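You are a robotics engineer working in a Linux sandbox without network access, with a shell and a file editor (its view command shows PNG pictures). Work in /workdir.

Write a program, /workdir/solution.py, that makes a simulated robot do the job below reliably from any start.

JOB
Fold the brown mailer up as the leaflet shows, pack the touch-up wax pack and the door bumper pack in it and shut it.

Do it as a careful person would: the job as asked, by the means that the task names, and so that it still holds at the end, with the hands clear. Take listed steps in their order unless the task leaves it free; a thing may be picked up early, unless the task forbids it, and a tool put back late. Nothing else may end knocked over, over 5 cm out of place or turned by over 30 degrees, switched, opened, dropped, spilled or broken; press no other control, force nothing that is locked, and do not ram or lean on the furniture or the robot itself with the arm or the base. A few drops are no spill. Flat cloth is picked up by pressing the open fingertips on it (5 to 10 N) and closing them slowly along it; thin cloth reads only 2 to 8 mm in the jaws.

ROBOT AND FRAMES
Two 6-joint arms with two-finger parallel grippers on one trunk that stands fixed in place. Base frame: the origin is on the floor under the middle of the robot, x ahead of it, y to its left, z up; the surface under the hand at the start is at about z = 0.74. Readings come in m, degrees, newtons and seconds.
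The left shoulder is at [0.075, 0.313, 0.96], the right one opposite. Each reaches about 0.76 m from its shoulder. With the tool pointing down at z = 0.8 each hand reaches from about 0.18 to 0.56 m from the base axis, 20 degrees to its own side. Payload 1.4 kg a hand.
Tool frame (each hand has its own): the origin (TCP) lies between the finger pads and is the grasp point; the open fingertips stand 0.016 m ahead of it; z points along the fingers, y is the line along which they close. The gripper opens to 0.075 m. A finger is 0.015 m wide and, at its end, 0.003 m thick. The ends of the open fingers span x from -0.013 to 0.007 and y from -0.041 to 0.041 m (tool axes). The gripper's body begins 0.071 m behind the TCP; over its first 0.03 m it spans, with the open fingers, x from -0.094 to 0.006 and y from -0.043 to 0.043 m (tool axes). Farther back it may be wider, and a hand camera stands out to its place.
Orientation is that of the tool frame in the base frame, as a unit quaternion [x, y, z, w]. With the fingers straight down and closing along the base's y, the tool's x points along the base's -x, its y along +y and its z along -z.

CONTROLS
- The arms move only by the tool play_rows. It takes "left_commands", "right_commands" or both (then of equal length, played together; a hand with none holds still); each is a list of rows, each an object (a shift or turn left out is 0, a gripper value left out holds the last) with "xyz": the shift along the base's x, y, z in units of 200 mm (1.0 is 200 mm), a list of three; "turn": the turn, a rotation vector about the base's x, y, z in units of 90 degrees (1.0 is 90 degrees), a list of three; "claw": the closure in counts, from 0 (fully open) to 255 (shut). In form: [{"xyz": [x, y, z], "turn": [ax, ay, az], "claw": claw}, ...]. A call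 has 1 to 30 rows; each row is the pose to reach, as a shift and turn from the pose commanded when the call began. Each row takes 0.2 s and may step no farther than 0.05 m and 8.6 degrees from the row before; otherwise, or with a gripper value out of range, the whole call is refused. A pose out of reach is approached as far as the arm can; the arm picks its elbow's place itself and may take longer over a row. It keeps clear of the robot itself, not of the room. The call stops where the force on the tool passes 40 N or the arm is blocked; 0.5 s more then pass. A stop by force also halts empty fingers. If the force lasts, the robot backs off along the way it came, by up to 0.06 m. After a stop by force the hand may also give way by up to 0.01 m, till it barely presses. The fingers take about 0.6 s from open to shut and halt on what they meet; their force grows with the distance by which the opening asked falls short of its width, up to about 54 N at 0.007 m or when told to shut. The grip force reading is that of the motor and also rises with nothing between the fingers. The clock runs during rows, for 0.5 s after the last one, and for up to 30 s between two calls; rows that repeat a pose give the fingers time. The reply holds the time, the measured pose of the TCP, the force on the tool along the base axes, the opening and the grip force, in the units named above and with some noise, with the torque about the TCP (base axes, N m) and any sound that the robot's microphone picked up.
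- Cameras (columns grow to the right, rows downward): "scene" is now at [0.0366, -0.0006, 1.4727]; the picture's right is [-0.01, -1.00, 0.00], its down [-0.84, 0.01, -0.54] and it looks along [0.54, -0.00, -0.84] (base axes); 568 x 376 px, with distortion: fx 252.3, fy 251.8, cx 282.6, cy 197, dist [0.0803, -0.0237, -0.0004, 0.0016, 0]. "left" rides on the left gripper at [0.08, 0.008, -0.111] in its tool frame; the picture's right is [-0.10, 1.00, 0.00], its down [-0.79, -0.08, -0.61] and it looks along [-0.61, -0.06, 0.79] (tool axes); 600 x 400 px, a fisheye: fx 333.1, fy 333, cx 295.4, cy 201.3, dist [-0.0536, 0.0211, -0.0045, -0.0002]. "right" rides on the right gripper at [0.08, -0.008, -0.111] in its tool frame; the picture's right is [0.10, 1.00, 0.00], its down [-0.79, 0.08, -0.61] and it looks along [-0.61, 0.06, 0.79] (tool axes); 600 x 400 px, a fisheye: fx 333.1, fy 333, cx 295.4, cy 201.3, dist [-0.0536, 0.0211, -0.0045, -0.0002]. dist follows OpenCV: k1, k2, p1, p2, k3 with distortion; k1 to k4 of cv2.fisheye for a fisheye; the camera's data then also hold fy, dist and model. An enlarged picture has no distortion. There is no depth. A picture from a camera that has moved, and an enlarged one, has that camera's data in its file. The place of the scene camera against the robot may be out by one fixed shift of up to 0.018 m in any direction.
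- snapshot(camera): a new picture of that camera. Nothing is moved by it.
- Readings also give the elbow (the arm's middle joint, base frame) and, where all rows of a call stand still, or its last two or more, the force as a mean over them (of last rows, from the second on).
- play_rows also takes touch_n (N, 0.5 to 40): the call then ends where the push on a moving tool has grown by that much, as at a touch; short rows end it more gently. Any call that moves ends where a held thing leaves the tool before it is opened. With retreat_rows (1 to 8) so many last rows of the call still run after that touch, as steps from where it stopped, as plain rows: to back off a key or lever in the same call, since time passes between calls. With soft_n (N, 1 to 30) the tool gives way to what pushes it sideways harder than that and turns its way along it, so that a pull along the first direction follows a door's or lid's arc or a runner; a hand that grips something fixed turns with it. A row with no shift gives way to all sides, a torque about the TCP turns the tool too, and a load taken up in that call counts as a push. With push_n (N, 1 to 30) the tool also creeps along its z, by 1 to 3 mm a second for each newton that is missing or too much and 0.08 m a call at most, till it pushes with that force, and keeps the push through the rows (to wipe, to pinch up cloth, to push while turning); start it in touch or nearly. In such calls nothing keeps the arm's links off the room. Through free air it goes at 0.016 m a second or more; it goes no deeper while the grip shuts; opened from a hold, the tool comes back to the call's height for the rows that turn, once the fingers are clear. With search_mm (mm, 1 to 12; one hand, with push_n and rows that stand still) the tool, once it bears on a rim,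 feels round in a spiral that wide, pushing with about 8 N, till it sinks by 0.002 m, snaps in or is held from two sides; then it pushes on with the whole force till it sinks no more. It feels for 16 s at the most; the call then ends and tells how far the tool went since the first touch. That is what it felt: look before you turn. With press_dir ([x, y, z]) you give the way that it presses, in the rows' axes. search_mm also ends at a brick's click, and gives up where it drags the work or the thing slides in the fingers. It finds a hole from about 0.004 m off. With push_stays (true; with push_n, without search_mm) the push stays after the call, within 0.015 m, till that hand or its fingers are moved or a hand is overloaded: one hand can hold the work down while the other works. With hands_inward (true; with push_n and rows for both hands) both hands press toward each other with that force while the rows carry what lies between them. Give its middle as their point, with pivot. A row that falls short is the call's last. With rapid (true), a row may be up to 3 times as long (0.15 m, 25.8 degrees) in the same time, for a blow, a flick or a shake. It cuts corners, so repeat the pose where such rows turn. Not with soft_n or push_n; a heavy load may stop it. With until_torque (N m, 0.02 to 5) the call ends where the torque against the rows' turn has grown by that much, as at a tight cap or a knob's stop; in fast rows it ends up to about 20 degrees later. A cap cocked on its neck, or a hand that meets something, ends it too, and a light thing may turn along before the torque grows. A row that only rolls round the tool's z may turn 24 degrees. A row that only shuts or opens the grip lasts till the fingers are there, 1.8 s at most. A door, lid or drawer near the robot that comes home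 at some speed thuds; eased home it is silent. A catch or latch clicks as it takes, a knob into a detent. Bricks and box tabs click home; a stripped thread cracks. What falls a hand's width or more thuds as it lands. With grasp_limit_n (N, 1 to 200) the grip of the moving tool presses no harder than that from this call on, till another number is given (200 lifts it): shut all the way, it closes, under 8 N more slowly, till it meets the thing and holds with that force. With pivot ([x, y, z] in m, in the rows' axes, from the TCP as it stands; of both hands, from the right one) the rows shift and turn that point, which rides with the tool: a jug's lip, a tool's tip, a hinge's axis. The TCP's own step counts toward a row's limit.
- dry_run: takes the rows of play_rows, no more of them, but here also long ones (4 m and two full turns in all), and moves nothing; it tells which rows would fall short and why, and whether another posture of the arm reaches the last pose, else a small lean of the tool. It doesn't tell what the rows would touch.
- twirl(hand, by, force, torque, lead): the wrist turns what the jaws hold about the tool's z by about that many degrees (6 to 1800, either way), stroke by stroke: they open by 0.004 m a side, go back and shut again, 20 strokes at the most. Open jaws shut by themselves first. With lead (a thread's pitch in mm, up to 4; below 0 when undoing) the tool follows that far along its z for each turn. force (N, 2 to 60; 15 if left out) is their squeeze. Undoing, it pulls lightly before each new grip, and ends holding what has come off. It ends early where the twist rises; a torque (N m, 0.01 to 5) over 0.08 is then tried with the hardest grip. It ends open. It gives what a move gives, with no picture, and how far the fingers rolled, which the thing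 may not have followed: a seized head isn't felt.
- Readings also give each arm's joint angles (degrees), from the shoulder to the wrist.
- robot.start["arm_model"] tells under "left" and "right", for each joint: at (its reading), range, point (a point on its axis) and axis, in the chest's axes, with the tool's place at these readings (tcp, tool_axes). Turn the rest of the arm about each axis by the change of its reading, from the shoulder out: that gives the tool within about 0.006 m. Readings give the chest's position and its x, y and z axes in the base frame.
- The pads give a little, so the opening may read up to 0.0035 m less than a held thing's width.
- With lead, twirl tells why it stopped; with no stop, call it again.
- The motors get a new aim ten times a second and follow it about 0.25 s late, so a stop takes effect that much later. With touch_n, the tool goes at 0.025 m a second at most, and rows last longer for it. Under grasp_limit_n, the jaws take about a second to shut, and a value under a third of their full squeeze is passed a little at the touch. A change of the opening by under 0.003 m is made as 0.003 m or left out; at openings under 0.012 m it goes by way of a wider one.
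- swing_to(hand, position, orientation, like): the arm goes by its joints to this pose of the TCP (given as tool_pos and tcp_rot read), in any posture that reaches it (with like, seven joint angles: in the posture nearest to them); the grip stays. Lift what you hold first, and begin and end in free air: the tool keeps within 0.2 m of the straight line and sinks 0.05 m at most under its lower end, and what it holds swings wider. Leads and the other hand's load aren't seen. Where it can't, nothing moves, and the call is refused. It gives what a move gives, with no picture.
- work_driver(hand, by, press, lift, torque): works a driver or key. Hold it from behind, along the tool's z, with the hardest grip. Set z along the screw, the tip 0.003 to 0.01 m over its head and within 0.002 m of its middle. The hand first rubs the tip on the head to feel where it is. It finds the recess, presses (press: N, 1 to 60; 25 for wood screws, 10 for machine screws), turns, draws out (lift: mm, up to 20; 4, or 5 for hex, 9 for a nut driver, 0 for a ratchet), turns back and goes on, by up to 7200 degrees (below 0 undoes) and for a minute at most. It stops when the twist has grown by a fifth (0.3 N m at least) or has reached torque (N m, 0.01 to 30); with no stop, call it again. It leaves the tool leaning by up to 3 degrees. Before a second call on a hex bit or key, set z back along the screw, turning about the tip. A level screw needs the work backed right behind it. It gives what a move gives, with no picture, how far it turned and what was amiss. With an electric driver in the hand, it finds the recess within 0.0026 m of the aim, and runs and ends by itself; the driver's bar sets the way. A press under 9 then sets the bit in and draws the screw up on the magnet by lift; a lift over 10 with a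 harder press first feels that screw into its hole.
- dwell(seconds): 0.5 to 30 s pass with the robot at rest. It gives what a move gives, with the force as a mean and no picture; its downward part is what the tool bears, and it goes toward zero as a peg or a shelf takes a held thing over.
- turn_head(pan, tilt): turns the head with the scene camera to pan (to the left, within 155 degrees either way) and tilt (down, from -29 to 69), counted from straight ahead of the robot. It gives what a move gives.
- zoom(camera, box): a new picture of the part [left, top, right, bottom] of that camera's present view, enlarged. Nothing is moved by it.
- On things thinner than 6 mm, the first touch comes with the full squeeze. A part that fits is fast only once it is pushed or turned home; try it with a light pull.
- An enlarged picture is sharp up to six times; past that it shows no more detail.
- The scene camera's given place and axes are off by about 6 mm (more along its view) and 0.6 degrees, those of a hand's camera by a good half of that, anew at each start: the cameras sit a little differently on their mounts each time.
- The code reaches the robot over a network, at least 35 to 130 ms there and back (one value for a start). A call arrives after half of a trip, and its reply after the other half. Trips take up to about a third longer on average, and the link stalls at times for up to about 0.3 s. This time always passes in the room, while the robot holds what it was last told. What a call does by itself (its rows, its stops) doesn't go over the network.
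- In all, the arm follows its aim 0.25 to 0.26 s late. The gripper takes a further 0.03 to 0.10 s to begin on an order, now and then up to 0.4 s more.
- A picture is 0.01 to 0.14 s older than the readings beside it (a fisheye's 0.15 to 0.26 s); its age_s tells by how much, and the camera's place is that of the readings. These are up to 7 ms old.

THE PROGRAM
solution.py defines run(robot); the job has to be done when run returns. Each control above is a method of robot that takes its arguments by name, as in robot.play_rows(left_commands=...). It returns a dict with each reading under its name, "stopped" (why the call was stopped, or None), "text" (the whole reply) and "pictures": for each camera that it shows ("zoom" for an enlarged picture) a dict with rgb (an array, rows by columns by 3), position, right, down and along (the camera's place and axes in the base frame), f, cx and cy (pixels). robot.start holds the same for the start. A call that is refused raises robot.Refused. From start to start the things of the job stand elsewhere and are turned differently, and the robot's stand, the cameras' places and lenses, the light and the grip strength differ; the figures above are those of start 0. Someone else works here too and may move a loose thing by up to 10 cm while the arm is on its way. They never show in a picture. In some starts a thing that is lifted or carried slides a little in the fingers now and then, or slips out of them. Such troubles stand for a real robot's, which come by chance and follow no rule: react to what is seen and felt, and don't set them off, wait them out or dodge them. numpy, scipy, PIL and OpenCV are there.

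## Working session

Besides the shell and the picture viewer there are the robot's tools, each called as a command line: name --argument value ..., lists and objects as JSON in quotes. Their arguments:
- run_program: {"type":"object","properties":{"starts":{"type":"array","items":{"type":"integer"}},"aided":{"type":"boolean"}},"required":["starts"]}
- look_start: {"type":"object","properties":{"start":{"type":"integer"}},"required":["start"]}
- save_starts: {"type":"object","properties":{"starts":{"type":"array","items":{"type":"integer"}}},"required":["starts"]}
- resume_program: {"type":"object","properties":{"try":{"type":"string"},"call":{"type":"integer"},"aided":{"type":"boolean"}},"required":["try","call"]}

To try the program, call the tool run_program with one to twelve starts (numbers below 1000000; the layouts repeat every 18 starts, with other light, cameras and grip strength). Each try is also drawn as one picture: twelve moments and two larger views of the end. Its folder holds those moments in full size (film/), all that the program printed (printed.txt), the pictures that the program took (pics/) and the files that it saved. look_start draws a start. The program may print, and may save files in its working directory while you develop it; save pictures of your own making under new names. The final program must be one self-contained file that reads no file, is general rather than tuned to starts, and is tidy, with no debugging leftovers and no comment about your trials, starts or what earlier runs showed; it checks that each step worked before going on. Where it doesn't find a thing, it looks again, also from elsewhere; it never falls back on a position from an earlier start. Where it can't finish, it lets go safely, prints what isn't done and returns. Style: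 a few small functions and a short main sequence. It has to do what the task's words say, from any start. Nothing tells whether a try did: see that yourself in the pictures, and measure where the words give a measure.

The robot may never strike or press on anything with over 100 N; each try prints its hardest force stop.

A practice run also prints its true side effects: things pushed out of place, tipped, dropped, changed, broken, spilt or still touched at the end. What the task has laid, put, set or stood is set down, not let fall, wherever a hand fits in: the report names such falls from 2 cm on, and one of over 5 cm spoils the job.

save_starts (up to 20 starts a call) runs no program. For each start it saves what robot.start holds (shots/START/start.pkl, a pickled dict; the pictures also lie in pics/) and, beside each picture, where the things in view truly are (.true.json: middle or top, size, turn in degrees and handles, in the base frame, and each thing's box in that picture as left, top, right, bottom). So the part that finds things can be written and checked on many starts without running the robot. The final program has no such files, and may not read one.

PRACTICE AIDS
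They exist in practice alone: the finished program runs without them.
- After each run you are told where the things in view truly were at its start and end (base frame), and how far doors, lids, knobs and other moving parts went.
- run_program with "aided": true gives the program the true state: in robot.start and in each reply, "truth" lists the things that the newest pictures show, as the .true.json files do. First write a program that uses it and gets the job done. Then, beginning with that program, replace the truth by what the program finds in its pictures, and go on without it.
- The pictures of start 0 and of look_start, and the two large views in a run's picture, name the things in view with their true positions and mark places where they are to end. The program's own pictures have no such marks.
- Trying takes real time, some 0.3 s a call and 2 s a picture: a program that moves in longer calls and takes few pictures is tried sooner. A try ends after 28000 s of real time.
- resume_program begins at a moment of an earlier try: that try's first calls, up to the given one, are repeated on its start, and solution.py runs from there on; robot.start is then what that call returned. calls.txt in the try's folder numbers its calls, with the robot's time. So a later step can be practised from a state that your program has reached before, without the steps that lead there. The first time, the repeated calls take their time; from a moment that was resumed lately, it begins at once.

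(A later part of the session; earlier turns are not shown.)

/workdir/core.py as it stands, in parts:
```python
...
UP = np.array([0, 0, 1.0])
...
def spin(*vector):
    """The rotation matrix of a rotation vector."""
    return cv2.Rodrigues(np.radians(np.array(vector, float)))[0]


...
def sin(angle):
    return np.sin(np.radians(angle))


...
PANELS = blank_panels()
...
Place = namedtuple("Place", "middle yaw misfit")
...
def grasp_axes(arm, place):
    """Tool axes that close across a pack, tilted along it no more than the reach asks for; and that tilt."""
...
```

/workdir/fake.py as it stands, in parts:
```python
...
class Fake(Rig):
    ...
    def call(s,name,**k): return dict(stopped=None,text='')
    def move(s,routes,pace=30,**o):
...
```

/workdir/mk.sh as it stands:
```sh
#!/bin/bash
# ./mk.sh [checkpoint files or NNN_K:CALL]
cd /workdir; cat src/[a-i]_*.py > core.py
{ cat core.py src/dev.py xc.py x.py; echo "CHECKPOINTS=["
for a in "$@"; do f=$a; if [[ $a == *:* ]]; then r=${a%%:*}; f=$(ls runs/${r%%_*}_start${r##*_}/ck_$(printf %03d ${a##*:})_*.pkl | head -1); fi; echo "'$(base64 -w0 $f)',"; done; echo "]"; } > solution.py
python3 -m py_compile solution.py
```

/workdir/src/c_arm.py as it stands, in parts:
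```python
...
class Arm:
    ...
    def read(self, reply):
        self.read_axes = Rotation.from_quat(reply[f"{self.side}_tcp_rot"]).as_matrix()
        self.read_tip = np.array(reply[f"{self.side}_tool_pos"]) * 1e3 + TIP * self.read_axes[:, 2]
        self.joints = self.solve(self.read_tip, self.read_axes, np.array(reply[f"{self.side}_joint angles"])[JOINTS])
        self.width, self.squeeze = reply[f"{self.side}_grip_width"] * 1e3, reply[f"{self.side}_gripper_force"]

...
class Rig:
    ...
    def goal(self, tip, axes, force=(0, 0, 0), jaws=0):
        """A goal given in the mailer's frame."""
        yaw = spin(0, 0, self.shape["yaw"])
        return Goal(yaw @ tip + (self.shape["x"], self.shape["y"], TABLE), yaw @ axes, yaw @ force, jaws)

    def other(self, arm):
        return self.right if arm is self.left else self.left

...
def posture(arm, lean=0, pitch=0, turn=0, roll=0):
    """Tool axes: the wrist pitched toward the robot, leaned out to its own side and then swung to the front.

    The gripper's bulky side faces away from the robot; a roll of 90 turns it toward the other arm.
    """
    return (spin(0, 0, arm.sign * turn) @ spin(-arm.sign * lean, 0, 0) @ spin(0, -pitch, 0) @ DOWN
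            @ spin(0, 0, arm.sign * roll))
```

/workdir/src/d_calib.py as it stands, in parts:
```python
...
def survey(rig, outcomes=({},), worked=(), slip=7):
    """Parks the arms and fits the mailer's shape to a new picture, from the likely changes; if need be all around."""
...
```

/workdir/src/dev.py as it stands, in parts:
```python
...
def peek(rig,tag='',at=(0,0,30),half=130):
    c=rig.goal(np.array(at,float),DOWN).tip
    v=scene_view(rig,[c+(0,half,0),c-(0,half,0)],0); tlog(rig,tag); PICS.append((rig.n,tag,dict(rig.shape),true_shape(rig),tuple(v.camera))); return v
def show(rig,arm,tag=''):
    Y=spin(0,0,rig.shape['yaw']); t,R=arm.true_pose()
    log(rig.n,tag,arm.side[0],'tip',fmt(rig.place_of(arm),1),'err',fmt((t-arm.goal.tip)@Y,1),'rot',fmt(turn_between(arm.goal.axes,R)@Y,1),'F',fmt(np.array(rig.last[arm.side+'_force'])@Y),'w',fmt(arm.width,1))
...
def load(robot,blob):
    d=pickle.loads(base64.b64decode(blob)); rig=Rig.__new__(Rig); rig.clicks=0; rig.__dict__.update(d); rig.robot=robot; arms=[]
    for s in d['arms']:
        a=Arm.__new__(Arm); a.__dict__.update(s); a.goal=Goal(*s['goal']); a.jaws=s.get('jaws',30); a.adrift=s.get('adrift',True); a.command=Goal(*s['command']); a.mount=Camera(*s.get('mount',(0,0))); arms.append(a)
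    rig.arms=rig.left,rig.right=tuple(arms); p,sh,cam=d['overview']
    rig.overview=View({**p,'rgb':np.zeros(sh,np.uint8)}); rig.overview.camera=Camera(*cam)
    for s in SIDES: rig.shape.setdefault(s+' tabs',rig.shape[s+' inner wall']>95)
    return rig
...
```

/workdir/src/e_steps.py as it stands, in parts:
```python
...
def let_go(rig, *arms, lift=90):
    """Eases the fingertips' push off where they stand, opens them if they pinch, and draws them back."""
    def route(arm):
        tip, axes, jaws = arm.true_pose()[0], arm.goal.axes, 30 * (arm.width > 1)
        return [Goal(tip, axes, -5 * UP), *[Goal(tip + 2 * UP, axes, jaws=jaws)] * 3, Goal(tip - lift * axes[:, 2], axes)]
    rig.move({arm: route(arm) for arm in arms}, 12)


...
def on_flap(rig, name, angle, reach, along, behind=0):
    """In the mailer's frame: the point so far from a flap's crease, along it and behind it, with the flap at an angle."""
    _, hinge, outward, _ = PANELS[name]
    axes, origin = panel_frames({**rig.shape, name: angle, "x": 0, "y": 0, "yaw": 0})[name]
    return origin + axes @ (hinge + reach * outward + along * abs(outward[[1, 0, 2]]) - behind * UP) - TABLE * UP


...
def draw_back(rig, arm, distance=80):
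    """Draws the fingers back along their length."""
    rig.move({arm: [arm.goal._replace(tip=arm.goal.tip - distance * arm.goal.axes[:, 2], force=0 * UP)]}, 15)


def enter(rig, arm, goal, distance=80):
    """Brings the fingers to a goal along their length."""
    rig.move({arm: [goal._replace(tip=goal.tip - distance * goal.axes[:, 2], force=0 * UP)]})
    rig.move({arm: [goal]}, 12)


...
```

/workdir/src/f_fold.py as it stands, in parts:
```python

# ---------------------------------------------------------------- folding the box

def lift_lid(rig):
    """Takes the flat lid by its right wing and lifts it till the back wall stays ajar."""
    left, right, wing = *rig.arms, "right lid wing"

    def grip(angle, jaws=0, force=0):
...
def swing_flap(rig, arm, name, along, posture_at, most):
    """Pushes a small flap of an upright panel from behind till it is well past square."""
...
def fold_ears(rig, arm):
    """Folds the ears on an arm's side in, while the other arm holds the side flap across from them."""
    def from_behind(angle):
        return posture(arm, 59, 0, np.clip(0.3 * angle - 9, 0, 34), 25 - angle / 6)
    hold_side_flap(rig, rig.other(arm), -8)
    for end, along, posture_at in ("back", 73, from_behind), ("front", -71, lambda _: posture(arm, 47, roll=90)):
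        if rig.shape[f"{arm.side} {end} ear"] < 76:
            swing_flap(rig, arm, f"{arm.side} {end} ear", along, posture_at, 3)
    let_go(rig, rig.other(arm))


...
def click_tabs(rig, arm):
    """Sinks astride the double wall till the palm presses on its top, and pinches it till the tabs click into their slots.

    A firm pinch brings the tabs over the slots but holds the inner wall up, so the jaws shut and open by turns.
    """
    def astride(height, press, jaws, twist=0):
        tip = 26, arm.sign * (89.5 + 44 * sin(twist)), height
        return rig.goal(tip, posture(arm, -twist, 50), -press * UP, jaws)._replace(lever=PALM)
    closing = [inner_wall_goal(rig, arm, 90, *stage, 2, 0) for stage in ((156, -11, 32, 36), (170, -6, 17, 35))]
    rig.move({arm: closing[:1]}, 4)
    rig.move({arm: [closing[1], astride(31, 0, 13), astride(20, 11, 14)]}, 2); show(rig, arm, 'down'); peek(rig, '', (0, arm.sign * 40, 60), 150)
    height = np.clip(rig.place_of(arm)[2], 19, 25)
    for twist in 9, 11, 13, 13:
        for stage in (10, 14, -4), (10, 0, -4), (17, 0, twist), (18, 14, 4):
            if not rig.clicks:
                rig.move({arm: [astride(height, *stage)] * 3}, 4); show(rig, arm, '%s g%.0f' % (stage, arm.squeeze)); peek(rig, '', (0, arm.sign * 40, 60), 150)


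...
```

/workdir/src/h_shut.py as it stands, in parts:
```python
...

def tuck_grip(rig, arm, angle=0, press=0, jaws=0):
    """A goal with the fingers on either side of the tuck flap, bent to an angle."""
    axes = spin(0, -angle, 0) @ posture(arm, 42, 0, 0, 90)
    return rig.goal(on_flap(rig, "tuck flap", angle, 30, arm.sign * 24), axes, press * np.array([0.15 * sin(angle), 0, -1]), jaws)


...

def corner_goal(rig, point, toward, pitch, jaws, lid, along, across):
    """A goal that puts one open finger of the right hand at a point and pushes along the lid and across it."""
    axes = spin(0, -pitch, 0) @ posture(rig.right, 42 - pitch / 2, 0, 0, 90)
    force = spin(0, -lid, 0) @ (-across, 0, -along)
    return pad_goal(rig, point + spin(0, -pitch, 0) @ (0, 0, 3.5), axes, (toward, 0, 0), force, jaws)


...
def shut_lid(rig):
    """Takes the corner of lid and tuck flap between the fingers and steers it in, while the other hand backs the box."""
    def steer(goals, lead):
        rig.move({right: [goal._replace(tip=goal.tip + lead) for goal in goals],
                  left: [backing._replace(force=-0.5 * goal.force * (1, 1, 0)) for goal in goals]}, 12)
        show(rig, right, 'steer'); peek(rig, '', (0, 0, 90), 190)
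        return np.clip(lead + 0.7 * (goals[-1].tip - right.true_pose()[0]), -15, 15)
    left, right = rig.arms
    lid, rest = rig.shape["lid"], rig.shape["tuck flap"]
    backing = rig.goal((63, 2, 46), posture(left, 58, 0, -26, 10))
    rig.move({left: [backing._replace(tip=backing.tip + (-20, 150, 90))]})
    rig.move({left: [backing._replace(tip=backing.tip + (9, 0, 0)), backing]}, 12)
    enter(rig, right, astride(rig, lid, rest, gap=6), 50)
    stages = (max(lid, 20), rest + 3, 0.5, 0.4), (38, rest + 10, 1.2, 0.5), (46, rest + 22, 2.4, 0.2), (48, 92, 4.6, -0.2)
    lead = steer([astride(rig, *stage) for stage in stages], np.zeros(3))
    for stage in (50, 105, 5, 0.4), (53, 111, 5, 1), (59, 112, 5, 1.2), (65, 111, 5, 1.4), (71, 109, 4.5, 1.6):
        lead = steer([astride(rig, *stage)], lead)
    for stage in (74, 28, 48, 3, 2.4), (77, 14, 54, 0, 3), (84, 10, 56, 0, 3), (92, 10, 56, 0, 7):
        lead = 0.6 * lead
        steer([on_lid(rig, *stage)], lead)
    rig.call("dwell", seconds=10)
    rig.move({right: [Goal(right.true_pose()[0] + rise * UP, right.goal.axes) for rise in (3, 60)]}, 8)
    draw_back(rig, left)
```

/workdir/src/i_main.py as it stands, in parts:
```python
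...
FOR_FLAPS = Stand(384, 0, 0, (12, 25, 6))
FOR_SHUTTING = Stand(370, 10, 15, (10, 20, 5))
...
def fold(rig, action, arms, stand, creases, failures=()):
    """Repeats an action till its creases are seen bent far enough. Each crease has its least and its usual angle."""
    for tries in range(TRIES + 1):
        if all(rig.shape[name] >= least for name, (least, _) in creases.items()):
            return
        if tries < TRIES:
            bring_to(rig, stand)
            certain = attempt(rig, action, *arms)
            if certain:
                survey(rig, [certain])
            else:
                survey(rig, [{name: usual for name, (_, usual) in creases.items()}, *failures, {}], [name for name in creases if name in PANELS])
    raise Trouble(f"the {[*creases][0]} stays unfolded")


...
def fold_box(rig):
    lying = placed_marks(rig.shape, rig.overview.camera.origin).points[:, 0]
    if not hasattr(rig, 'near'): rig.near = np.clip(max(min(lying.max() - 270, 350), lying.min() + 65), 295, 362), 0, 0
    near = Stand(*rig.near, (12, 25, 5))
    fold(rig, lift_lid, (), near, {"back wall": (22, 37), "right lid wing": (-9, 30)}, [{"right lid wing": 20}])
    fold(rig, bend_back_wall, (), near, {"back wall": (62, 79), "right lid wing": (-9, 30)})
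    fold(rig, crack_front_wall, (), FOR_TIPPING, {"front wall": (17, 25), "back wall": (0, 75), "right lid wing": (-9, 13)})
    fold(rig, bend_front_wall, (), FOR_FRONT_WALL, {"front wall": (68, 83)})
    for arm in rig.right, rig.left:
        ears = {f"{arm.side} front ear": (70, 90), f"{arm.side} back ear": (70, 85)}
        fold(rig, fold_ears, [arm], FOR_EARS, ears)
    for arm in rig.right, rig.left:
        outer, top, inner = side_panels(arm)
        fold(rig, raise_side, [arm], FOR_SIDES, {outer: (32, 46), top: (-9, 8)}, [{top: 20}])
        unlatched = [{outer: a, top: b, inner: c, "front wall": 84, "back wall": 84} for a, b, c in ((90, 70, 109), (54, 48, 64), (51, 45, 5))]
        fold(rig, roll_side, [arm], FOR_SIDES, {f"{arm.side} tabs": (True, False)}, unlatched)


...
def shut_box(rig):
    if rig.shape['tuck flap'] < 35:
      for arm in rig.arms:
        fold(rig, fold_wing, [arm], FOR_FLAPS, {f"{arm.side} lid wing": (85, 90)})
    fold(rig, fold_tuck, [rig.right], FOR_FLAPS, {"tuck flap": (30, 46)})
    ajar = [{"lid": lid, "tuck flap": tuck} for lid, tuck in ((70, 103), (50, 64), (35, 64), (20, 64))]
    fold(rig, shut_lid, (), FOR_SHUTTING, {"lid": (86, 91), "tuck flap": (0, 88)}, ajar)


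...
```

```bash
cd /workdir; cat src/a_model.py src/b_sight.py src/dev.py xc.py
```

```text
"""Folds a flat mailer into a box, packs it and shuts it.

Lengths are in mm, angles in degrees and forces in N. The mailer's own frame has its origin on the table under
the middle of the box floor, u toward the lid, v to the left and h upward.
"""
import re
from collections import namedtuple
from contextlib import suppress

import cv2
import numpy as np
from scipy.ndimage import gaussian_filter1d, maximum_filter1d
from scipy.spatial.transform import Rotation

TABLE = 740.0
CARD = 2.8
SIDES = {"left": 1, "right": -1}
UP = np.array([0, 0, 1.0])


class Trouble(Exception):
    """A step could not be done."""


def unit(vectors):
    vectors = np.asarray(vectors, float)
    return vectors / (np.linalg.norm(vectors, axis=-1, keepdims=True) + 1e-12)


def spin(*vector):
    """The rotation matrix of a rotation vector."""
    return cv2.Rodrigues(np.radians(np.array(vector, float)))[0]


def turn_between(before, after):
    return Rotation.from_matrix(after @ before.T).as_rotvec(degrees=True)


def sin(angle):
    return np.sin(np.radians(angle))


def cos(angle):
    return np.cos(np.radians(angle))


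# ---------------------------------------------------------------- the mailer's shape

Panel = namedtuple("Panel", "parent hinge outward outline")
Marks = namedtuple("Marks", "points halves normals kinds")
EDGE, CREASE, SLOT, FLUTES, FOLD, HIDDEN = range(6)


def blank_panels():
    """The panels of the flat blank, each creased onto its parent."""
    def strip(near, far, half):
        return [(near, -half), (far, -half), (far, half), (near, half)]

    def panel(parent, hinge, outward, outline):
        return Panel(parent, np.array([*hinge, 0.0]), np.array([*outward, 0.0]), np.array(outline, float))

    tuck = [(228.6, 77.3), (263.2, 77.3), (274.2, 74.4), (282.3, 66.3), (285.2, 55.3)]
    ear = np.array([(59.7, 90.2), (59.7, 138.3), (63.7, 142.3), (101.3, 142.3), (115.8, 117.8), (117.3, 90.2)])
    wing = [(122, 82.3), (123.3, 90.8), (129, 102.6), (144.9, 119.5), (167.5, 135.7), (203.5, 135.7), (222, 82.3)]
    panels = {
        "floor": panel(None, (0, 0), (1, 0), strip(-56.6, 56.6, 93.2)),
        "front wall": panel("floor", (-56.6, 0), (-1, 0), strip(-119, -56.6, 90.2)),
        "back wall": panel("floor", (56.6, 0), (1, 0), strip(56.6, 119.3, 90.2)),
        "lid": panel("back wall", (119.3, 0), (1, 0), strip(119.3, 228.6, 82.3)),
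        "tuck flap": panel("lid", (228.6, 0), (1, 0), tuck + [(u, -v) for u, v in tuck[::-1]]),
    }
    for side, sign in SIDES.items():
        for name, parent, outline in (
                ("front ear", "front wall", ear * (-1, 1)),
                ("back ear", "back wall", ear),
                ("lid wing", "lid", wing),
                ("outer wall", "floor", [(-57.8, 93.2), (-57.8, 156.4), (57.8, 156.4), (57.8, 93.2)]),
                ("wall top", f"{side} outer wall", [(-53.8, 156.4), (-53.5, 163.2), (53.5, 163.2), (53.8, 156.4)]),
                ("inner wall", f"{side} wall top", [(-53.5, 163.2), (-50.8, 223.8), (50.8, 223.8), (53.5, 163.2)])):
            outline = np.array(outline) * (1, sign)
            panels[f"{side} {name}"] = panel(parent, (0, outline[0, 1]), (0, sign), outline)
    return panels


PANELS = blank_panels()


def crease_at(name, point):
    """The panel whose crease runs through this point of a panel's outline, if any."""
    for other, (parent, hinge, outward, outline) in PANELS.items():
        if parent and name in (other, parent) and abs((point - hinge[:2]) @ outward[:2]) < 0.1:
            ends = outline[abs((outline - hinge[:2]) @ outward[:2]) < 0.1] @ outward[[1, 0]]
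            if ends.min() <= point @ outward[[1, 0]] <= ends.max():
                return other
    return None


def blank_marks():
    """Short straight pieces of the cut edges, creases and slots, and the panel that each lies on."""
    lines = [("floor", np.array((18, 86.7)) * (u, v), np.array((41, 86.7)) * (u, v), SLOT)
             for u in (1, -1) for v in (1, -1)]
    for name, panel in PANELS.items():
        lines += [(name, a, b, EDGE) for a, b in zip(panel.outline, np.roll(panel.outline, -1, 0))]
    rows = []
    for name, a, b, kind in lines:
        length = np.linalg.norm(b - a)
        count = int(np.ceil(length / 20))
        normal = unit(b - a)[::-1] * (1, -1)
        normal *= np.sign(normal @ (a - PANELS[name].outline.mean(0)))
        for point in a + np.outer(np.arange(count) + 0.5, b - a) / count:
            crease = crease_at(name, point)
            tab = abs(point[1]) > 223 and 12 < abs(point[0]) < 38
            notch = point[0] < -118 and abs(point[1]) < 14
            if crease in (None, name) and not tab and not notch and length > 4:
                rows.append(([*PANELS].index(name), [*point, 0], [*(b - a) / count / 2, 0], [*normal, 0], CREASE if crease else kind))
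    owners, *columns = map(np.array, zip(*rows))
    return owners, Marks(*columns)


OWNERS, MARKS = blank_marks()


def panel_frames(shape):
    """Axes and origin of each panel for a shape: the mailer's x, y and yaw and the angles of its creases."""
    frames = {"floor": (spin(0, 0, shape["yaw"]), np.array([shape["x"], shape["y"], TABLE + CARD / 2]))}
    for name, (parent, hinge, outward, _) in PANELS.items():
        if parent:
            axes, origin = frames[parent]
            folded = axes @ spin(*np.array([outward[1], -outward[0], 0]) * shape[name])
            frames[name] = folded, origin + (axes - folded) @ hinge
    return frames


def hidden_points(frames, points, eye):
    """Which of the points lie behind a panel, seen from the eye."""
    hidden = np.zeros(len(points), bool)
    for name, (axes, origin) in frames.items():
        local, seer, corners = (points - origin) @ axes, (eye - origin) @ axes, PANELS[name].outline
        crossing = local + (seer - local) * local[:, 2:] / (local[:, 2:] - seer[2])
        sides, rays = np.roll(corners, -1, 0) - corners, crossing[:, None, :2] - corners
        turns = sides[:, 0] * rays[..., 1] - sides[:, 1] * rays[..., 0]
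        hidden |= (local[:, 2] * np.sign(seer[2]) < -CARD) & ((turns > 0).all(1) | (turns < 0).all(1))
    return hidden


def placed_marks(shape, eye, kinds=None):
    """The marks in the base frame, and what kind of line each one is for the eye, unless that is given."""
    frames = panel_frames(shape)
    axes, origins = (np.array(column)[OWNERS] for column in zip(*frames.values()))
    points, halves, normals = (np.einsum("nij,nj->ni", axes, column) for column in MARKS[:3])
    points, faces = points + origins, axes[:, :, 2]
    if kinds is None:
        inside = {name: (eye - origin) @ turn[:, 2] > 0 for name, (turn, origin) in frames.items()}
        folds = np.array([CREASE if shape[name] < 25 or inside[name] and inside[panel.parent] else FOLD
                          for name, panel in PANELS.items()])
        head_on = (MARKS.kinds == EDGE) & ((unit(eye - points) * normals).sum(1) > 0.65)
        kinds = np.select([hidden_points(frames, points, eye), MARKS.kinds == CREASE, head_on], [HIDDEN, folds[OWNERS], FLUTES], MARKS.kinds)
    facing = np.select([kinds == FLUTES, kinds == FOLD], [0, -1], np.sign(((eye - points) * faces).sum(1)))
    return Marks(points + (faces * facing[:, None] + 0.7 * normals * (kinds == FOLD)[:, None]) * CARD / 2, halves, normals, kinds)


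# ---------------------------------------------------------------- pictures

Camera = namedtuple("Camera", "origin axes")
WORTH = np.array([0.6, 1, 3, 1.5, 0.6, 0])


def shifted(camera, change, pivot):
    """The camera shifted by change[:3] and turned by change[3:] about the pivot."""
    turn = spin(*change[3:])
    return Camera(pivot + turn @ (camera.origin - pivot) + change[:3], turn @ camera.axes)


class View:
    """A picture with its lens and the camera's place."""

    def __init__(self, picture):
        self.picture = picture
        self.camera = Camera(np.array(picture["position"]) * 1e3,
                             np.array([picture["right"], picture["down"], picture["along"]]).T)
        self.colours = cv2.GaussianBlur(np.log(picture["rgb"].astype(np.float32) + 8), (0, 0), 0.7)
        self.masks = np.zeros_like(self.colours[..., :2])

    def project(self, points, camera=None):
        camera, lens = camera or self.camera, self.picture
        x, y, z = np.moveaxis((points - camera.origin) @ camera.axes, -1, 0)
        k = lens.get("dist", np.zeros(5))
        if lens.get("model") == "fisheye":
            radius = np.hypot(x, y) + 1e-9
            angle = np.minimum(np.arctan2(radius, z), 1.4)
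            gain = angle * np.polyval([k[3], k[2], k[1], k[0], 1], angle ** 2) / radius
            x, y = x * gain, y * gain
        else:
            x, y = x / z, y / z
            square = x * x + y * y
            gain = np.polyval([k[4], k[1], k[0], 1], square) + 2 * (k[2] * y + k[3] * x)
            x, y = x * gain + k[3] * square, y * gain + k[2] * square
        return np.stack([lens["f"] * x + lens["cx"], lens.get("fy", lens["f"]) * y + lens["cy"]], -1)

    def sample(self, pixels, image=None):
        image = self.colours if image is None else image
        grid = pixels.reshape(-1, pixels.shape[-2], 2).astype(np.float32)
        values = cv2.remap(image, grid, None, cv2.INTER_LINEAR, borderMode=cv2.BORDER_REPLICATE)
        return values.reshape(pixels.shape[:-1] + image.shape[2:])

    def shows(self, pixels, margin=3):
        return ((pixels > margin) & (pixels < np.array(self.colours.shape[1::-1]) - 1 - margin)).all(-1)

    def mask_strangers(self, card_pixels):
        """Marks what is not brown: near something dark and grey (an arm), and grey at all."""
        soft = cv2.blur(self.colours, (3, 3))
        warmth, light = soft[..., 0] - soft[..., 2], soft[..., 1]
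        card_warmth, card_light = self.sample(card_pixels[None], np.dstack([warmth, light]))[0].T
        brown = np.percentile(card_warmth, 70)
        grey = cv2.morphologyEx(np.uint8(warmth < 0.45 * brown), cv2.MORPH_OPEN, np.ones((9, 9)))
        dark = cv2.dilate(grey & (light < np.median(card_light[card_warmth >= brown])), np.ones((7, 7)))
        self.masks = np.dstack([dark, grey]).astype(np.float32)


def cross_sections(view, marks, camera, reach):
    """For each mark: its pixel, its normal there, px per mm along that, and a strip of pixels across it."""
    points, halves, normals, _ = marks
    middle, start, end, beside = view.project(np.array([points, points - halves, points + halves, points + normals]), camera)
    along = 0.42 * (end - start)
    across = unit(along)[:, ::-1] * (1, -1)
    scale = (across * (beside - middle)).sum(1)
    across *= np.where(scale < 0, -1, 1)[:, None]
    strips = (middle[:, None, None] + along[:, None, None] * np.linspace(-1, 1, 10)[:, None, None]
              + across[:, None, None] * np.arange(-reach, reach + 1)[:, None])
    return middle, across, abs(scale), strips


def card_evidence(view, marks, camera, reach):
    """How clearly each mark of the card shows at each offset across it, and how clearly it could."""
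    middle, across, scale, strips = cross_sections(view, marks, camera, reach + 10)
    samples, kinds = view.sample(strips), marks.kinds
    colours, (dark, grey) = samples.mean(1), np.moveaxis(view.sample(strips, view.masks).mean(1), -1, 0)
    slope = gaussian_filter1d(colours, 0.8, axis=1, order=1)
    strength = np.hypot(slope.mean(-1), 1.5 * (slope[..., 0] - slope[..., 2])) / 0.04 * np.roll(grey < 0.3, 4, 1)
    ripple = gaussian_filter1d(np.diff(samples[..., 0], axis=1).std(1), 1, axis=1) / 0.12
    strength[kinds == FOLD] /= 1 + 4 * ripple[kinds == FOLD] ** 2
    light, apart = colours[kinds == FLUTES].mean(-1), round(1 + view.picture["f"] / 280)
    groove = np.minimum(np.roll(light, apart, 1), np.roll(light, -apart, 1)) - light
    strength[kinds == FLUTES] = np.maximum(groove, 0) / 0.35 + 0.7 * ripple[kinds == FLUTES]
    width = np.clip(np.where(kinds == SLOT, 2.4, 1.7) * scale, 1, 5)
    for size in 1, 1.4, 2, 2.8, 4, 5.6:
        lines = np.isin(kinds, (CREASE, SLOT)) & (abs(np.log(width / size)) <= 0.18)
        valley = gaussian_filter1d(colours[lines].mean(-1), size, axis=1, order=2, truncate=5) * size ** 2
        strength[lines] = np.maximum(valley, 0) / np.where(kinds == SLOT, 0.3, 0.025)[lines, None] * (grey[lines] < 0.9)
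    length = np.linalg.norm(strips[:, 0, 0] - strips[:, -1, 0], axis=1)
    weight = np.minimum(1, length / 12) * np.clip(scale / 0.4, kinds >= FLUTES, 1) * WORTH[kinds]
    weight = weight[:, None] * view.shows(strips).all(1) * (dark < 0.05)
    return middle, across, (strength ** 2 / (1 + strength ** 2) * weight)[:, 10:-10], weight[:, reach + 10]


def finger_evidence(view, marks, camera, reach):
    """How clearly the picture brightens outward across each mark of a finger's outline."""
    middle, across, _, strips = cross_sections(view, marks, camera, reach)
    slope = gaussian_filter1d(np.exp(view.sample(strips)[..., 0]).mean(1), 0.8, axis=1, order=1).clip(0) / 10
    return middle, across, slope / np.sqrt(1 + slope ** 2), np.ones(len(slope))


def nearest_peaks(evidence, tolerance):
    """The offset and weight of each row's best peak, favouring those within the tolerance of the middle."""
    reach = evidence.shape[1] // 2
    before, here, after = evidence[:, :-2], evidence[:, 1:-1], evidence[:, 2:]
    offsets = np.arange(1 - reach, reach)
    weights = here * (here >= before) * (here > after) * np.exp(-0.5 * (offsets / tolerance) ** 2)
    exact = offsets + np.clip((after - before) / (2 * (2 * here - before - after) + 1e-6), -0.5, 0.5)
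    best = np.arange(len(here)), weights.argmax(1)
    return exact[best], weights[best]


def sensitivity(view, model, values, middle, across):
    """How far each mark moves across itself for a unit of each of the model's values."""
    moved = [model(values + step) for step in np.eye(len(values)) * 0.01]
    return np.array([((view.project(marks.points, camera) - middle) * across).sum(1) for marks, camera in moved]).T / 0.01


def search(view, model, values, spread, reach, evidence_of=card_evidence):
    """Roughly the values, within the spread, with which model(values) = (marks, camera) meets the picture."""
    middle, across, evidence, _ = evidence_of(view, *model(values), reach)
    near = view.shows(middle, -40)
    slopes = sensitivity(view, model, values, middle, across)[near]
    evidence = (evidence - cv2.blur(evidence, (31, 1)))[near]
    random = np.random.default_rng(0)
    guesses = random.normal(size=(15000, len(values))) * spread
    for blur in 6, 5, 4, 3, 2.5, 2:
        offsets = np.clip(np.rint(guesses @ slopes.T).astype(int) + reach, 0, 2 * reach)
        scores = gaussian_filter1d(evidence, blur, axis=1)[np.arange(len(evidence)), offsets].sum(1)
        scores -= 0.15 * ((guesses / spread) ** 2).sum(1)
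        best = guesses[np.argsort(-scores)[:100]]
        guesses = np.vstack([best, np.repeat(best, 30, 0) + random.normal(size=(3000, len(values))) * spread * blur / 20])
    return values + best[0]


Fit = namedtuple("Fit", "values information support")


def refine(view, model, values, spread, evidence_of=card_evidence, tolerances=(5, 4, 3, 2, 2, 2), expected=None):
    """The exact values near the given ones, and how well each mark then shows."""
    prior, start = np.diag(1 / np.asarray(spread, float) ** 2), values if expected is None else expected
    for tolerance in tolerances:
        middle, across, evidence, _ = evidence_of(view, *model(values), int(2.5 * tolerance) + 1)
        offsets, weights = nearest_peaks(evidence, tolerance)
        slopes, step = sensitivity(view, model, values, middle, across), np.zeros(len(values))
        for _ in range(4):
            trust = weights / ((tolerance / 2) ** 2 + (offsets - slopes @ step) ** 2)
            information = slopes.T @ (slopes * trust[:, None]) + prior
            step = np.linalg.solve(information, slopes.T @ (trust * offsets) - prior @ (values - start))
        values = values + step
    return Fit(values, information, weights * np.exp(-offsets ** 2 / 2))


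# ================================================================ DEV
import pickle, base64, traceback, time
SHORT={'front wall':'F','back wall':'B','left front ear':'lfe','right front ear':'rfe','left back ear':'lbe','right back ear':'rbe','left outer wall':'lo','left wall top':'lt','left inner wall':'li','right outer wall':'ro','right wall top':'rt','right inner wall':'ri','lid':'L','left lid wing':'lw','right lid wing':'rw','tuck flap':'T'}
FINE=()
LOG=open('log.txt','w'); REC=[]; PICS=[]
def fmt(x,n=0):
    if isinstance(x,(np.ndarray,list,tuple)): return ' '.join(fmt(v,n) for v in x)
    if isinstance(x,(float,np.floating)): return '%.*f'%(n,x)
    return str(x)
def log(*a,n=1): print(*[fmt(x,n) for x in a],file=LOG,flush=True)
_call=Rig.call
def call(rig,name,**k):
    r=_call(rig,name,**k); rig.n=getattr(rig,'n',0)+1
    extra=[l for l in r['text'].split('\n') if l.strip() and not l.startswith(('left_','right_','time','chest','head','taken')) and 'joints allow' not in l and 'its own' not in l and 'stops so far' not in l]
    if r['stopped'] or extra: log(rig.n,name,r['stopped'],str(extra)[-260:])
    if r.get('truth') and r.get('pictures'): rig.truth={t['name']:t for t in r['truth']}
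    if name in('play_rows','dwell'):
        rig.last={k:v for k,v in r.items() if k not in('text','truth','pictures')}
        REC.append(dict(n=rig.n,r=rig.last,arms={a.side:dict(q=a.joints,aim=a.aim,drift=a.drift,cmd=tuple(a.command)[:2],goal=tuple(a.goal)) for a in rig.arms if a.side+'_commands' in k}))
    return r
Rig.call=call
def true_shape(rig):
    T=getattr(rig,'truth',{}); m=T.get('brown mailer'); s={k:T['brown mailer '+k]['now'] for k in SHORT if 'brown mailer '+k in T}
    if m: s.update(x=m['centre'][0]*1e3,y=m['centre'][1]*1e3,yaw=(m['yaw']+270)%360-180,tilt=m['tilt'],z=m['centre'][2]*1e3)
    def slope(*names):
        for n in names:
            t=T.get('brown mailer '+n)
            if t and m:
                a=np.array(t['axis'])*(1 if n.startswith('left') else -1)*(-1 if 'front' in n else 1); u=spin(0,0,s['yaw'])@(-1 if 'front' in n else 1,0,0)
                return float(np.degrees(np.arctan2(a[2],a@u)))
    for k,names in ('back wall',('left back ear','right back ear')),('front wall',('left front ear','right front ear')):
        if k not in s and slope(*names) is not None: s[k]=slope(*names)
    w=slope('left lid wing','right lid wing')
    if 'lid' not in s and w is not None and 'back wall' in s: s['lid']=(w-s['back wall']+90)%360-90
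    return s
def tlog(rig,tag=''):
    s=true_shape(rig)
    log(rig.n,tag,'TRUE',[s.get(k,'?') for k in('x','y','yaw')],'tilt %s z %s'%(s['tilt'],s['z']) if s.get('tilt') or s.get('z',0)>742.5 else '',' '.join(('%s=%.1f' if v in FINE else '%s=%.0f')%(v,s[k]) for k,v in SHORT.items() if abs(s.get(k,0))>=1),n=0)
def peek(rig,tag='',at=(0,0,30),half=130):
    c=rig.goal(np.array(at,float),DOWN).tip
    v=scene_view(rig,[c+(0,half,0),c-(0,half,0)],0); tlog(rig,tag); PICS.append((rig.n,tag,dict(rig.shape),true_shape(rig),tuple(v.camera))); return v
def show(rig,arm,tag=''):
    Y=spin(0,0,rig.shape['yaw']); t,R=arm.true_pose()
    log(rig.n,tag,arm.side[0],'tip',fmt(rig.place_of(arm),1),'err',fmt((t-arm.goal.tip)@Y,1),'rot',fmt(turn_between(arm.goal.axes,R)@Y,1),'F',fmt(np.array(rig.last[arm.side+'_force'])@Y),'w',fmt(arm.width,1))
def follow(rig):
    """take the mailer's pose from the truth, as a change since calibration"""
    s=true_shape(rig); a,b=rig.anchor; d=b['yaw']-a['yaw']; p=spin(0,0,d)@[s['x']-a['x'],s['y']-a['y'],0]
    rig.shape.update(x=b['x']+p[0],y=b['y']+p[1],yaw=s['yaw']+d)
def save(rig,name):
    d={k:v for k,v in rig.__dict__.items() if k!='robot'}
    o=rig.overview; d['overview']=({k:v for k,v in o.picture.items() if k!='rgb'},o.colours.shape,tuple(o.camera))
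    d['arms']=[{**a.__dict__,'mount':tuple(a.mount),'goal':tuple(a.goal),'command':tuple(a.command)} for a in rig.arms]; del d['left'],d['right']
    pickle.dump(d,open('ck_%s.pkl'%name,'wb')); log('==',name)
def load(robot,blob):
    d=pickle.loads(base64.b64decode(blob)); rig=Rig.__new__(Rig); rig.clicks=0; rig.__dict__.update(d); rig.robot=robot; arms=[]
    for s in d['arms']:
        a=Arm.__new__(Arm); a.__dict__.update(s); a.goal=Goal(*s['goal']); a.jaws=s.get('jaws',30); a.adrift=s.get('adrift',True); a.command=Goal(*s['command']); a.mount=Camera(*s.get('mount',(0,0))); arms.append(a)
    rig.arms=rig.left,rig.right=tuple(arms); p,sh,cam=d['overview']
    rig.overview=View({**p,'rgb':np.zeros(sh,np.uint8)}); rig.overview.camera=Camera(*cam)
    for s in SIDES: rig.shape.setdefault(s+' tabs',rig.shape[s+' inner wall']>95)
    return rig
def run(robot):
    near=sorted((abs(pickle.loads(base64.b64decode(b))['last']['time']-robot.start.get('time',0)),b) for b in CHECKPOINTS)
    rig=load(robot,near[0][1]) if near and robot.start.get('time',1)>0.5 else Rig(robot)
    if near: log('time gap',near[0][0],'time' in robot.start)
    try: experiment(rig)
    except Exception: log(traceback.format_exc()[-700:])
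    pickle.dump((REC,PICS),open('rec.pkl','wb'))
_survey=survey
def diffs(rig):
    s=true_shape(rig); out=''
    if 'x' in s and hasattr(rig,'anchor'):
        keep=dict(rig.shape); follow(rig); t=rig.shape; rig.shape=keep
        out='d(%+.0f %+.0f %+.1f)'%tuple(keep[k]-t[k] for k in('x','y','yaw'))+(' tilt%s'%s['tilt'] if s['tilt']>1 else '')
    for k,v in SHORT.items():
        a,b=rig.shape[k],s.get(k)
        if abs(a)>=1 or abs(b or 0)>=1: out+=' %s=%.0f'%(v,a)+('' if b is None else '/%.0f'%b if abs(a-b)>3 else '.')
    return '%.0f %.0f %.0f '%tuple(rig.shape[k] for k in('x','y','yaw'))+out
_shape_view=shape_view
def shape_view(rig,*a):
    rig.lastview=_shape_view(rig,*a); return rig.lastview
def survey(rig,outcomes=({},),worked=(),slip=7):
    before=dict(rig.shape); t=time.process_time()
    try: _survey(rig,outcomes,worked,slip)
    finally:
        v=rig.__dict__.pop('lastview',rig.overview)
        log(rig.n,'SV',diffs(rig),'ag',fmt(rig.__dict__.pop('agree',[]),2))
        pickle.dump(dict(picture=v.picture,camera=tuple(v.camera),before=before,shape=dict(rig.shape),outcomes=outcomes,worked=list(worked),slip=slip,truth=true_shape(rig)),open('sv_%03d.pkl'%rig.n,'wb'))
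def mark(rig,action,arguments):
    name=action.__name__+''.join('_'+(a.side[0] if isinstance(a,Arm) else a.name[0]) for a in arguments if isinstance(a,(Arm,Pack)))
    if action.__name__==STOP: raise SystemExit
    rig.__dict__.pop('lastview',0); save(rig,'%03d_%s'%(rig.n,name))
if_peek=peek
def peek(*a,**k):
    if PEEK: return if_peek(*a,**k)
def whole(rig):
    try:
        if not hasattr(rig,'anchor'):
            calibrate(rig); rig.anchor=(true_shape(rig),dict(rig.shape)); rig.packed=[]; tlog(rig,'cal')
        if not hasattr(rig,'near'): clear_table(rig)
        fold_box(rig); fill_box(rig); shut_box(rig); log('DONE')
    except Trouble as t:
        log('GAVE UP',t); back_off(rig)
    except SystemExit: log('STOPPED')
```

```bash
cd /workdir; ls shots | head -30 | tr '\n' ' '; echo; cat t_p.py | head -40; cat sm.sh; cat x_whole.py; ls runs | tail -8
```

```text
0 1 10 11 12 13 14 15 16 17 2 3 4 5 6 7 8 9 
from chk import *
box=dict(F=89,B=89,lo=90,lt=80,li=100,ro=90,rt=80,ri=100,lfe=90,rfe=90,lbe=90,rbe=90,rw=90,T=68)
for P in (55,0,10,110),(62,0,15,120),(62,0,20,135),(68,0,15,120),(68,0,20,135):
  for along in 168,178:
    print(P,along,[ '%d %s'%clear(L_,flap('left lid wing',w,42,along,4,**box),posture(L_,*P),0,x=420,skip=('lw',),lw=max(0,w),**box) for w in (-20,40,90,120,150,160)])
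#!/bin/bash
# ./sm.sh NNN: one line per start: repeated actions, troubles, outcome
for r in $(ls -d runs/$1_*); do echo "## ${r#runs/}: $(grep -E "^==|TROUBLE|GAVE|DONE|Error|passed its|blocked" $r/log.txt | sed -E 's/== //; s/\(the readings.*//; s/; the commanded.*//; s/a move was cut short.*//; s/play_rows stopped in row//; s/the force on the tool passed its limit at//; s/_(front_wall|back_wall|box|side|pack|lid)//' | tr '\n' ' ' | cut -c1-${W:-800})"; done
STOP='stow_pack'; PEEK=False; FINE=('F','B','rt','ri','ro','lt','li','lo')
_roll=roll_side
def roll_side(rig,arm):
    global PEEK
    PEEK=True
    try: r=_roll(rig,arm)
    finally: PEEK=False
    return r
experiment=whole
TRIES=2
100_start7
100_start8
101_start7
102_start13
103_start7
104_start7
105_start13
106_start0
```

```bash
cd /workdir; grep -n -A14 "fold_tuck" runs/100_start6/log.txt | cut -c1-200 | head -50; cat t_d.py; cat fake.py
```

```text
244:== 442_fold_tuck_r
245-446 tuck held r tip 54.5 -25.6 199.2 err 0.1 -1.6 -4.2 rot -0.6 0.1 -0.1 F -0 -1 8 w 2.3
246-447 twisted r tip 12.0 -24.3 138.1 err -13.3 -0.3 -39.8 rot -2.6 7.8 1.2 F 0 -0 4 w 2.3
247-454 SV 446 -5 1 d(-3 +2 +0.5) F=91. B=89. lfe=89. rfe=86/90 lbe=85 rbe=86/90 lo=90. lt=80/91 li=100/88 ro=90. rt=80/94 ri=100/86 L=2/34 lw=92. rw=91. T=88 ag -0.02 0.08
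248-== 454_carry_box
249-463 SV 477 73 -6 d(-5 +2 +0.2) F=92. B=89. lfe=89. rfe=86 lbe=85/90 rbe=86 lo=90. lt=80/91 li=100/88 ro=90 rt=80 ri=100 L=1/33 lw=92. rw=91 T=88/7 ag -0.13 0.08
250-== 463_carry_box
251-472 SV 477 73 -6 d(-53 -74 +7.2) F=92. B=89. lfe=89. rfe=86 lbe=85/90 rbe=86 lo=90. lt=80/91 li=100/88 ro=90 rt=80 ri=100 L=1/33 lw=92. rw=91 T=88/8 ag -0.08 -0.06
252-GAVE UP the mailer's shape can't be made out
import os; os.environ['OMP_NUM_THREADS']=os.environ['OPENBLAS_NUM_THREADS']='1'
from fake import *
from multiprocessing import Pool
import itertools
B=dict(back_wall=78); F=dict(B,front_wall=80); E=dict(F,left_front_ear=90,right_front_ear=90,left_back_ear=85,right_back_ear=85); X=dict(E,front_wall=88,back_wall=88)
S={'lift':(lift_lid,(),{}),'back':(bend_back_wall,(),dict(back_wall=40)),'crack':(crack_front_wall,(),dict(B,right_lid_wing=32)),'front':(bend_front_wall,(),dict(B,front_wall=27)),'earsl':(fold_ears,('left',),F),'earsr':(fold_ears,('right',),F),
'raiser':(raise_side,('right',),E),'raisel':(raise_side,('left',),X),'rollr':(roll_side,('right',),dict(E,right_outer_wall=46)),'rolll':(roll_side,('left',),dict(X,left_outer_wall=46)),
'wingl':(fold_wing,('left',),X),'wingr':(fold_wing,('right',),X),'tuck':(fold_tuck,('right',),X),'shut':(shut_lid,(),dict(X,tuck_flap=46))}
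def one(a):
    n,x,y,yaw=a; f,args,sh=S[n]; r=Fake(**{**dict(x=x,y=y,yaw=yaw),**{k.replace('_',' '):v for k,v in sh.items()}}); park(r)
    f(r,*[getattr(r,a) for a in args]); park(r)
    if not r.seen: return '.'
    k=min(r.seen,key=r.seen.get); return '%s%s%.0f'%(k[1],k[2][:2],max(-99,r.seen[k]))
if __name__=='__main__':
  for n in sys.argv[3:]:
    xs,yaws=eval(sys.argv[1]),eval(sys.argv[2])
    with Pool(2) as p: out=p.map(one,[(n,x,0,yaw) for x in xs for yaw in yaws])
    print(n,'yaws',yaws,' | '.join('%d: '%x+' '.join(out[i*len(yaws):(i+1)*len(yaws)]) for i,x in enumerate(xs)))
"""runs the steps on a kinematic stand-in and reports joint, stand and lead margins"""
import core, pickle, traceback, sys
from core import *
for n in 'show','log','peek','hpeek': setattr(core,n,lambda *a,**k:None)
ck=pickle.load(open('runs/034_start11/ck_cal.pkl','rb'))
class Fake(Rig):
    def __init__(s,**shape):
        s.arms=[]
        for st in ck['arms']:
            A=Arm.__new__(Arm); A.__dict__.update(st); A.goal=Goal(*st['goal']); A.command=Goal(*st['command']); A.offsets=np.zeros(6); s.arms.append(A)
        s.arms=s.left,s.right=tuple(s.arms); s.shape={**dict.fromkeys(PANELS,0),**shape}; s.clicks=0; s.seen={}
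    def call(s,name,**k): return dict(stopped=None,text='')
    def move(s,routes,pace=30,**o):
        paths=in_step({a:[a.goal,*r] for a,r in routes.items()},pace,min(5.5,pace/2))
        where='/'.join('%s:%d'%(f.name,f.lineno) for f in traceback.extract_stack()[:-1] if 'core' in f.filename)
        for a,p in paths.items():
            for g in p:
                c=a.lead(g); q=a.aim+a.torques(a.aim,g.force)[1]/STIFFNESS; a.joints=a.aim; a.width=g.jaws or 0; a.squeeze=0
                m=np.minimum(q-a.limits[:,0],a.limits[:,1]-q); m[2]=a.aim[2]-35; cam=c.tip+c.axes@(95,0,-131)
                bad={'j%d'%(m.argmin()+1):m.min()-6,'miss':1-np.linalg.norm(a.true_pose()[0]-g.tip),'lead':125-np.linalg.norm(c.tip-g.tip)}
                if 770<cam[2]<880: bad['stand']=cam[0]-175
                for k,v in bad.items():
                    if v<0: key=(where,a.side[0],k); s.seen[key]=min(s.seen.get(key,0),v)
        return dict(stopped=None,text='')
def test(f,*args,xs=(375,),yaws=(0,),**shape):
    for x in xs:
      for yaw in yaws:
        r=Fake(**{**dict(x=x,y=0,yaw=yaw),**{k.replace('_',' '):v for k,v in shape.items()}}); park(r)
        f(r,*[getattr(r,a) if a in('left','right') else a for a in args]); park(r)
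        print(f.__name__,args,x,yaw,'; '.join('%s %s %s %.0f'%(*k,v) for k,v in r.seen.items()) or 'ok')
```

```bash
cd /workdir; python3 - <<'E'
import re
s=open('src/h_shut.py').read()
a=s.index('def tuck_grip'); b=s.index('def corner_goal')
s=s[:a]+'''def tuck_grip(rig, arm, angle, force=(0, 0, 0), jaws=0):
    """A goal with the fingers on either side of the tuck flap, bent to an angle."""
    axes = spin(0, -angle - rig.shape["lid"], 0) @ posture(arm, 42 + arm.sign * rig.shape["yaw"], 0, 0, 90)
    return rig.goal(on_flap(rig, "tuck flap", angle, 30, arm.sign * 24), axes, force, jaws)


def hold_tuck(rig, arm, press):
    angle = rig.shape["tuck flap"]
    enter(rig, arm, tuck_grip(rig, arm, angle, jaws=45))
    rig.move({arm: [tuck_grip(rig, arm, angle)] * 6}, grasp_limit_n=30)
    rig.move({arm: [tuck_grip(rig, arm, angle, -press * UP)]}, 8); show(rig, arm, 'tuck held')


def fold_wing(rig, arm):
    hold_tuck(rig, rig.other(arm), 7)
    swing_flap(rig, arm, f"{arm.side} lid wing", 185, lambda _: posture(arm, 55, 0, 10, 110), 4)
    let_go(rig, rig.other(arm))


def back_box(rig):
    """Puts the left fingertips behind the back wall; returns a function that braces them against the other hand's goals."""
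    backing = rig.goal((63, 2, 46), posture(rig.left, 58, 0, -26, 10))
    rig.move({rig.left: [backing._replace(tip=backing.tip + (-20, 150, 90))]})
    rig.move({rig.left: [backing._replace(tip=backing.tip + (9, 0, 0)), backing]}, 12)
    return lambda goals: {rig.right: goals, rig.left: [backing._replace(force=-0.5 * goal.force * (1, 1, 0)) for goal in goals]}


def fold_tuck(rig):
    """Twists the tuck flap forward on the upright lid, while the other hand backs the box."""
    def twisted(angle, force):
        return tuck_grip(rig, rig.right, angle, (force * sin(angle), 0, -force))
    braced = back_box(rig)
    hold_tuck(rig, rig.right, 2)
    rig.shape["lid"] = 0
    rig.move(braced([twisted(angle, 2.5) for angle in np.linspace(rig.shape["tuck flap"], 80, 7)]), 8); show(rig, rig.right, 'twisted'); show(rig, rig.left)
    rig.call("dwell", seconds=8); peek(rig, 'twisted', (30, 0, 120), 200)
    rig.move(braced([twisted(62, 1.2), twisted(48, 0)]), 8)
    let_go(rig, rig.right)
    draw_back(rig, rig.left)


'''+s[b:]
s=s.replace('''        rig.move({right: [goal._replace(tip=goal.tip + lead) for goal in goals],
                  left: [backing._replace(force=-0.5 * goal.force * (1, 1, 0)) for goal in goals]}, 12)
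''','''        rig.move(braced([goal._replace(tip=goal.tip + lead) for goal in goals]), 12)
''')
s=s.replace('''    backing = rig.goal((63, 2, 46), posture(left, 58, 0, -26, 10))
    rig.move({left: [backing._replace(tip=backing.tip + (-20, 150, 90))]})
    rig.move({left: [backing._replace(tip=backing.tip + (9, 0, 0)), backing]}, 12)
    enter(rig, right, astride''','''    braced = back_box(rig)
    enter(rig, right, astride''')
open('src/h_shut.py','w').write(s)
s=open('src/i_main.py').read()
s=s.replace('''    fold(rig, fold_tuck, [rig.right], FOR_FLAPS, {"tuck flap": (30, 46)})''','''    fold(rig, fold_tuck, (), FOR_SHUTTING, {"tuck flap": (30, 46), "lid": (-20, 2)}, [{"tuck flap": 10, "lid": 30}])''')
s=s.replace('''                survey(rig, [{name: usual for name, (_, usual) in creases.items()}, *failures, {}], [name for name in creases if name in PANELS])''',
'''                worked = {name: usual for name, (least, usual) in creases.items() if not 0 < least <= rig.shape[name]}
                survey(rig, [worked, *failures, {}], [name for name in worked if name in PANELS])''')
s=s.replace('''{f"{arm.side} front ear": (70, 90), f"{arm.side} back ear": (70, 85)}''','''{f"{arm.side} front ear": (LEAST_EAR, 90), f"{arm.side} back ear": (LEAST_EAR, 85)}''')
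open('src/i_main.py','w').write(s)
s=open('src/f_fold.py').read()
s=s.replace('''ear"] < 76:''','''ear"] < LEAST_EAR:''')
s=s.replace('''folding the box

''','''folding the box

LEAST_EAR = 71


''')
s=s.replace('''    A firm pinch brings the tabs over the slots but holds the inner wall up, so the jaws shut and open by turns.''','''    A firm pinch brings the tabs over the slots, a twist of the wrist dips them in, and easing the jaws lets them sink.''')
open('src/f_fold.py','w').write(s)
s=open('fake.py').read()
s=s.replace("A.offsets=np.zeros(6);","A.offsets=np.zeros(6); A.adrift=False; A.jaws=30;")
open('fake.py','w').write(s)
s=open('t_d.py').read()
s=s.replace("'tuck':(fold_tuck,('right',),X)","'tuck':(fold_tuck,(),X)")
open('t_d.py','w').write(s)
E
sed -i "s/STOP='stow_pack'/STOP='none'/; /^TRIES=2/d" x.py x_whole.py; ./mk.sh; python3 t_d.py "(360,370,380)" "(10,15,20)" tuck shut;  python3 t_d.py "(372,384,396)" "(-6,0,6)" wingl wingr
python3 - <<'E'
import json,glob,pickle,numpy as np
from fake import *
r=Fake(x=384,y=0,yaw=0)
for k in range(18):
    T={t['name']:t for f in glob.glob('shots/%d/pics/*scene.true.json'%k) for t in (lambda j:j if isinstance(j,list) else j.get('things',j))(json.load(open(f)))}
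    out='%2d'%k
    m=T['brown mailer']; out+=' m(%.0f %.0f)'%(m['centre'][0]*1e3,m['centre'][1]*1e3)
    for n in T:
        if 'pack' in n or 'leaflet' in n:
            t=T[n]; c=np.array(t.get('centre',t.get('top')))*1e3; out+=' %s(%.0f %.0f %.0f)'%(n[:4],c[0],c[1],t['yaw'])
            if 'pack' in n:
                try: out+='t%d'%grasp_axes(r.left if c[1]>0 else r.right,Place(c,t['yaw'],0))[1]
                except Trouble: out+='XX'
    print(out)
print(T.keys()); print([t for n,t in T.items() if 'leaf' in n])
E
```

```text
tuck yaws (10, 15, 20) 360: rj4-6 rmi-53 rj4-99 | 370: rj4-9 rj4-99 rj4-99 | 380: rj4-14 rj4-99 rj4-99
shut yaws (10, 15, 20) 360: . . . | 370: . . . | 380: lj4-1 . rj3-3
wingl yaws (-6, 0, 6) 372: . . rj4-2 | 384: . . rj4-6 | 396: . . rj4-11
wingr yaws (-6, 0, 6) 372: lj4-2 . . | 384: lj4-6 . . | 396: lj4-10 . .
 0 m(442 86) touc(494 355 70)t0 door(508 -324 -72)t0
 1 m(370 27) touc(478 242 40)t0 door(482 -433 128)t0
 2 m(396 117) touc(554 341 -168)t10 door(527 -211 29)t5
 3 m(319 -107) touc(411 267 -139)t0 door(466 -354 -143)t0
 4 m(346 18) touc(447 283 -163)t0 door(393 -366 134)t0
 5 m(371 110) touc(443 440 -108)t0 door(470 -278 -66)t0
 6 m(307 -71) touc(434 258 -87)t0 door(446 -473 -2)t0
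 7 m(441 50) touc(524 394 113)t0 door(547 -296 -129)t5
 8 m(453 -100) touc(571 252 -66)t15 door(568 -398 -104)XX
 9 m(270 34) touc(375 379 -15)t0 door(352 -286 44)t0
10 m(417 57) touc(502 408 -34)t0 door(560 -247 -110)t5
11 m(404 -57) touc(473 249 162)t0 door(513 -408 157)t0
12 m(381 55) touc(463 400 107)t0 door(495 -310 -171)t0
13 m(360 -82) touc(491 249 37)t0 door(507 -299 75)t0
14 m(293 115) touc(396 398 -94)t0 door(469 -270 -34)t0
15 m(444 -122) touc(457 304 -124)t0 door(457 -430 15)t0
16 m(430 34) touc(526 365 117)t0 door(553 -285 -56)t5
17 m(351 -31) touc(446 342 -149)t0 door(493 -341 -170)t0
dict_keys(['brown mailer', 'touch-up wax pack', 'brown mailer inside', 'door bumper pack', 'brown mailer left front ear', 'brown mailer front wall', 'brown mailer left outer wall', 'brown mailer left wall top', 'brown mailer left inner wall', 'brown mailer left back ear', 'brown mailer right front ear', 'brown mailer back wall', 'brown mailer right outer wall', 'brown mailer right inner wall', 'brown mailer left lid wing', 'brown mailer right wall top'])
[]
```

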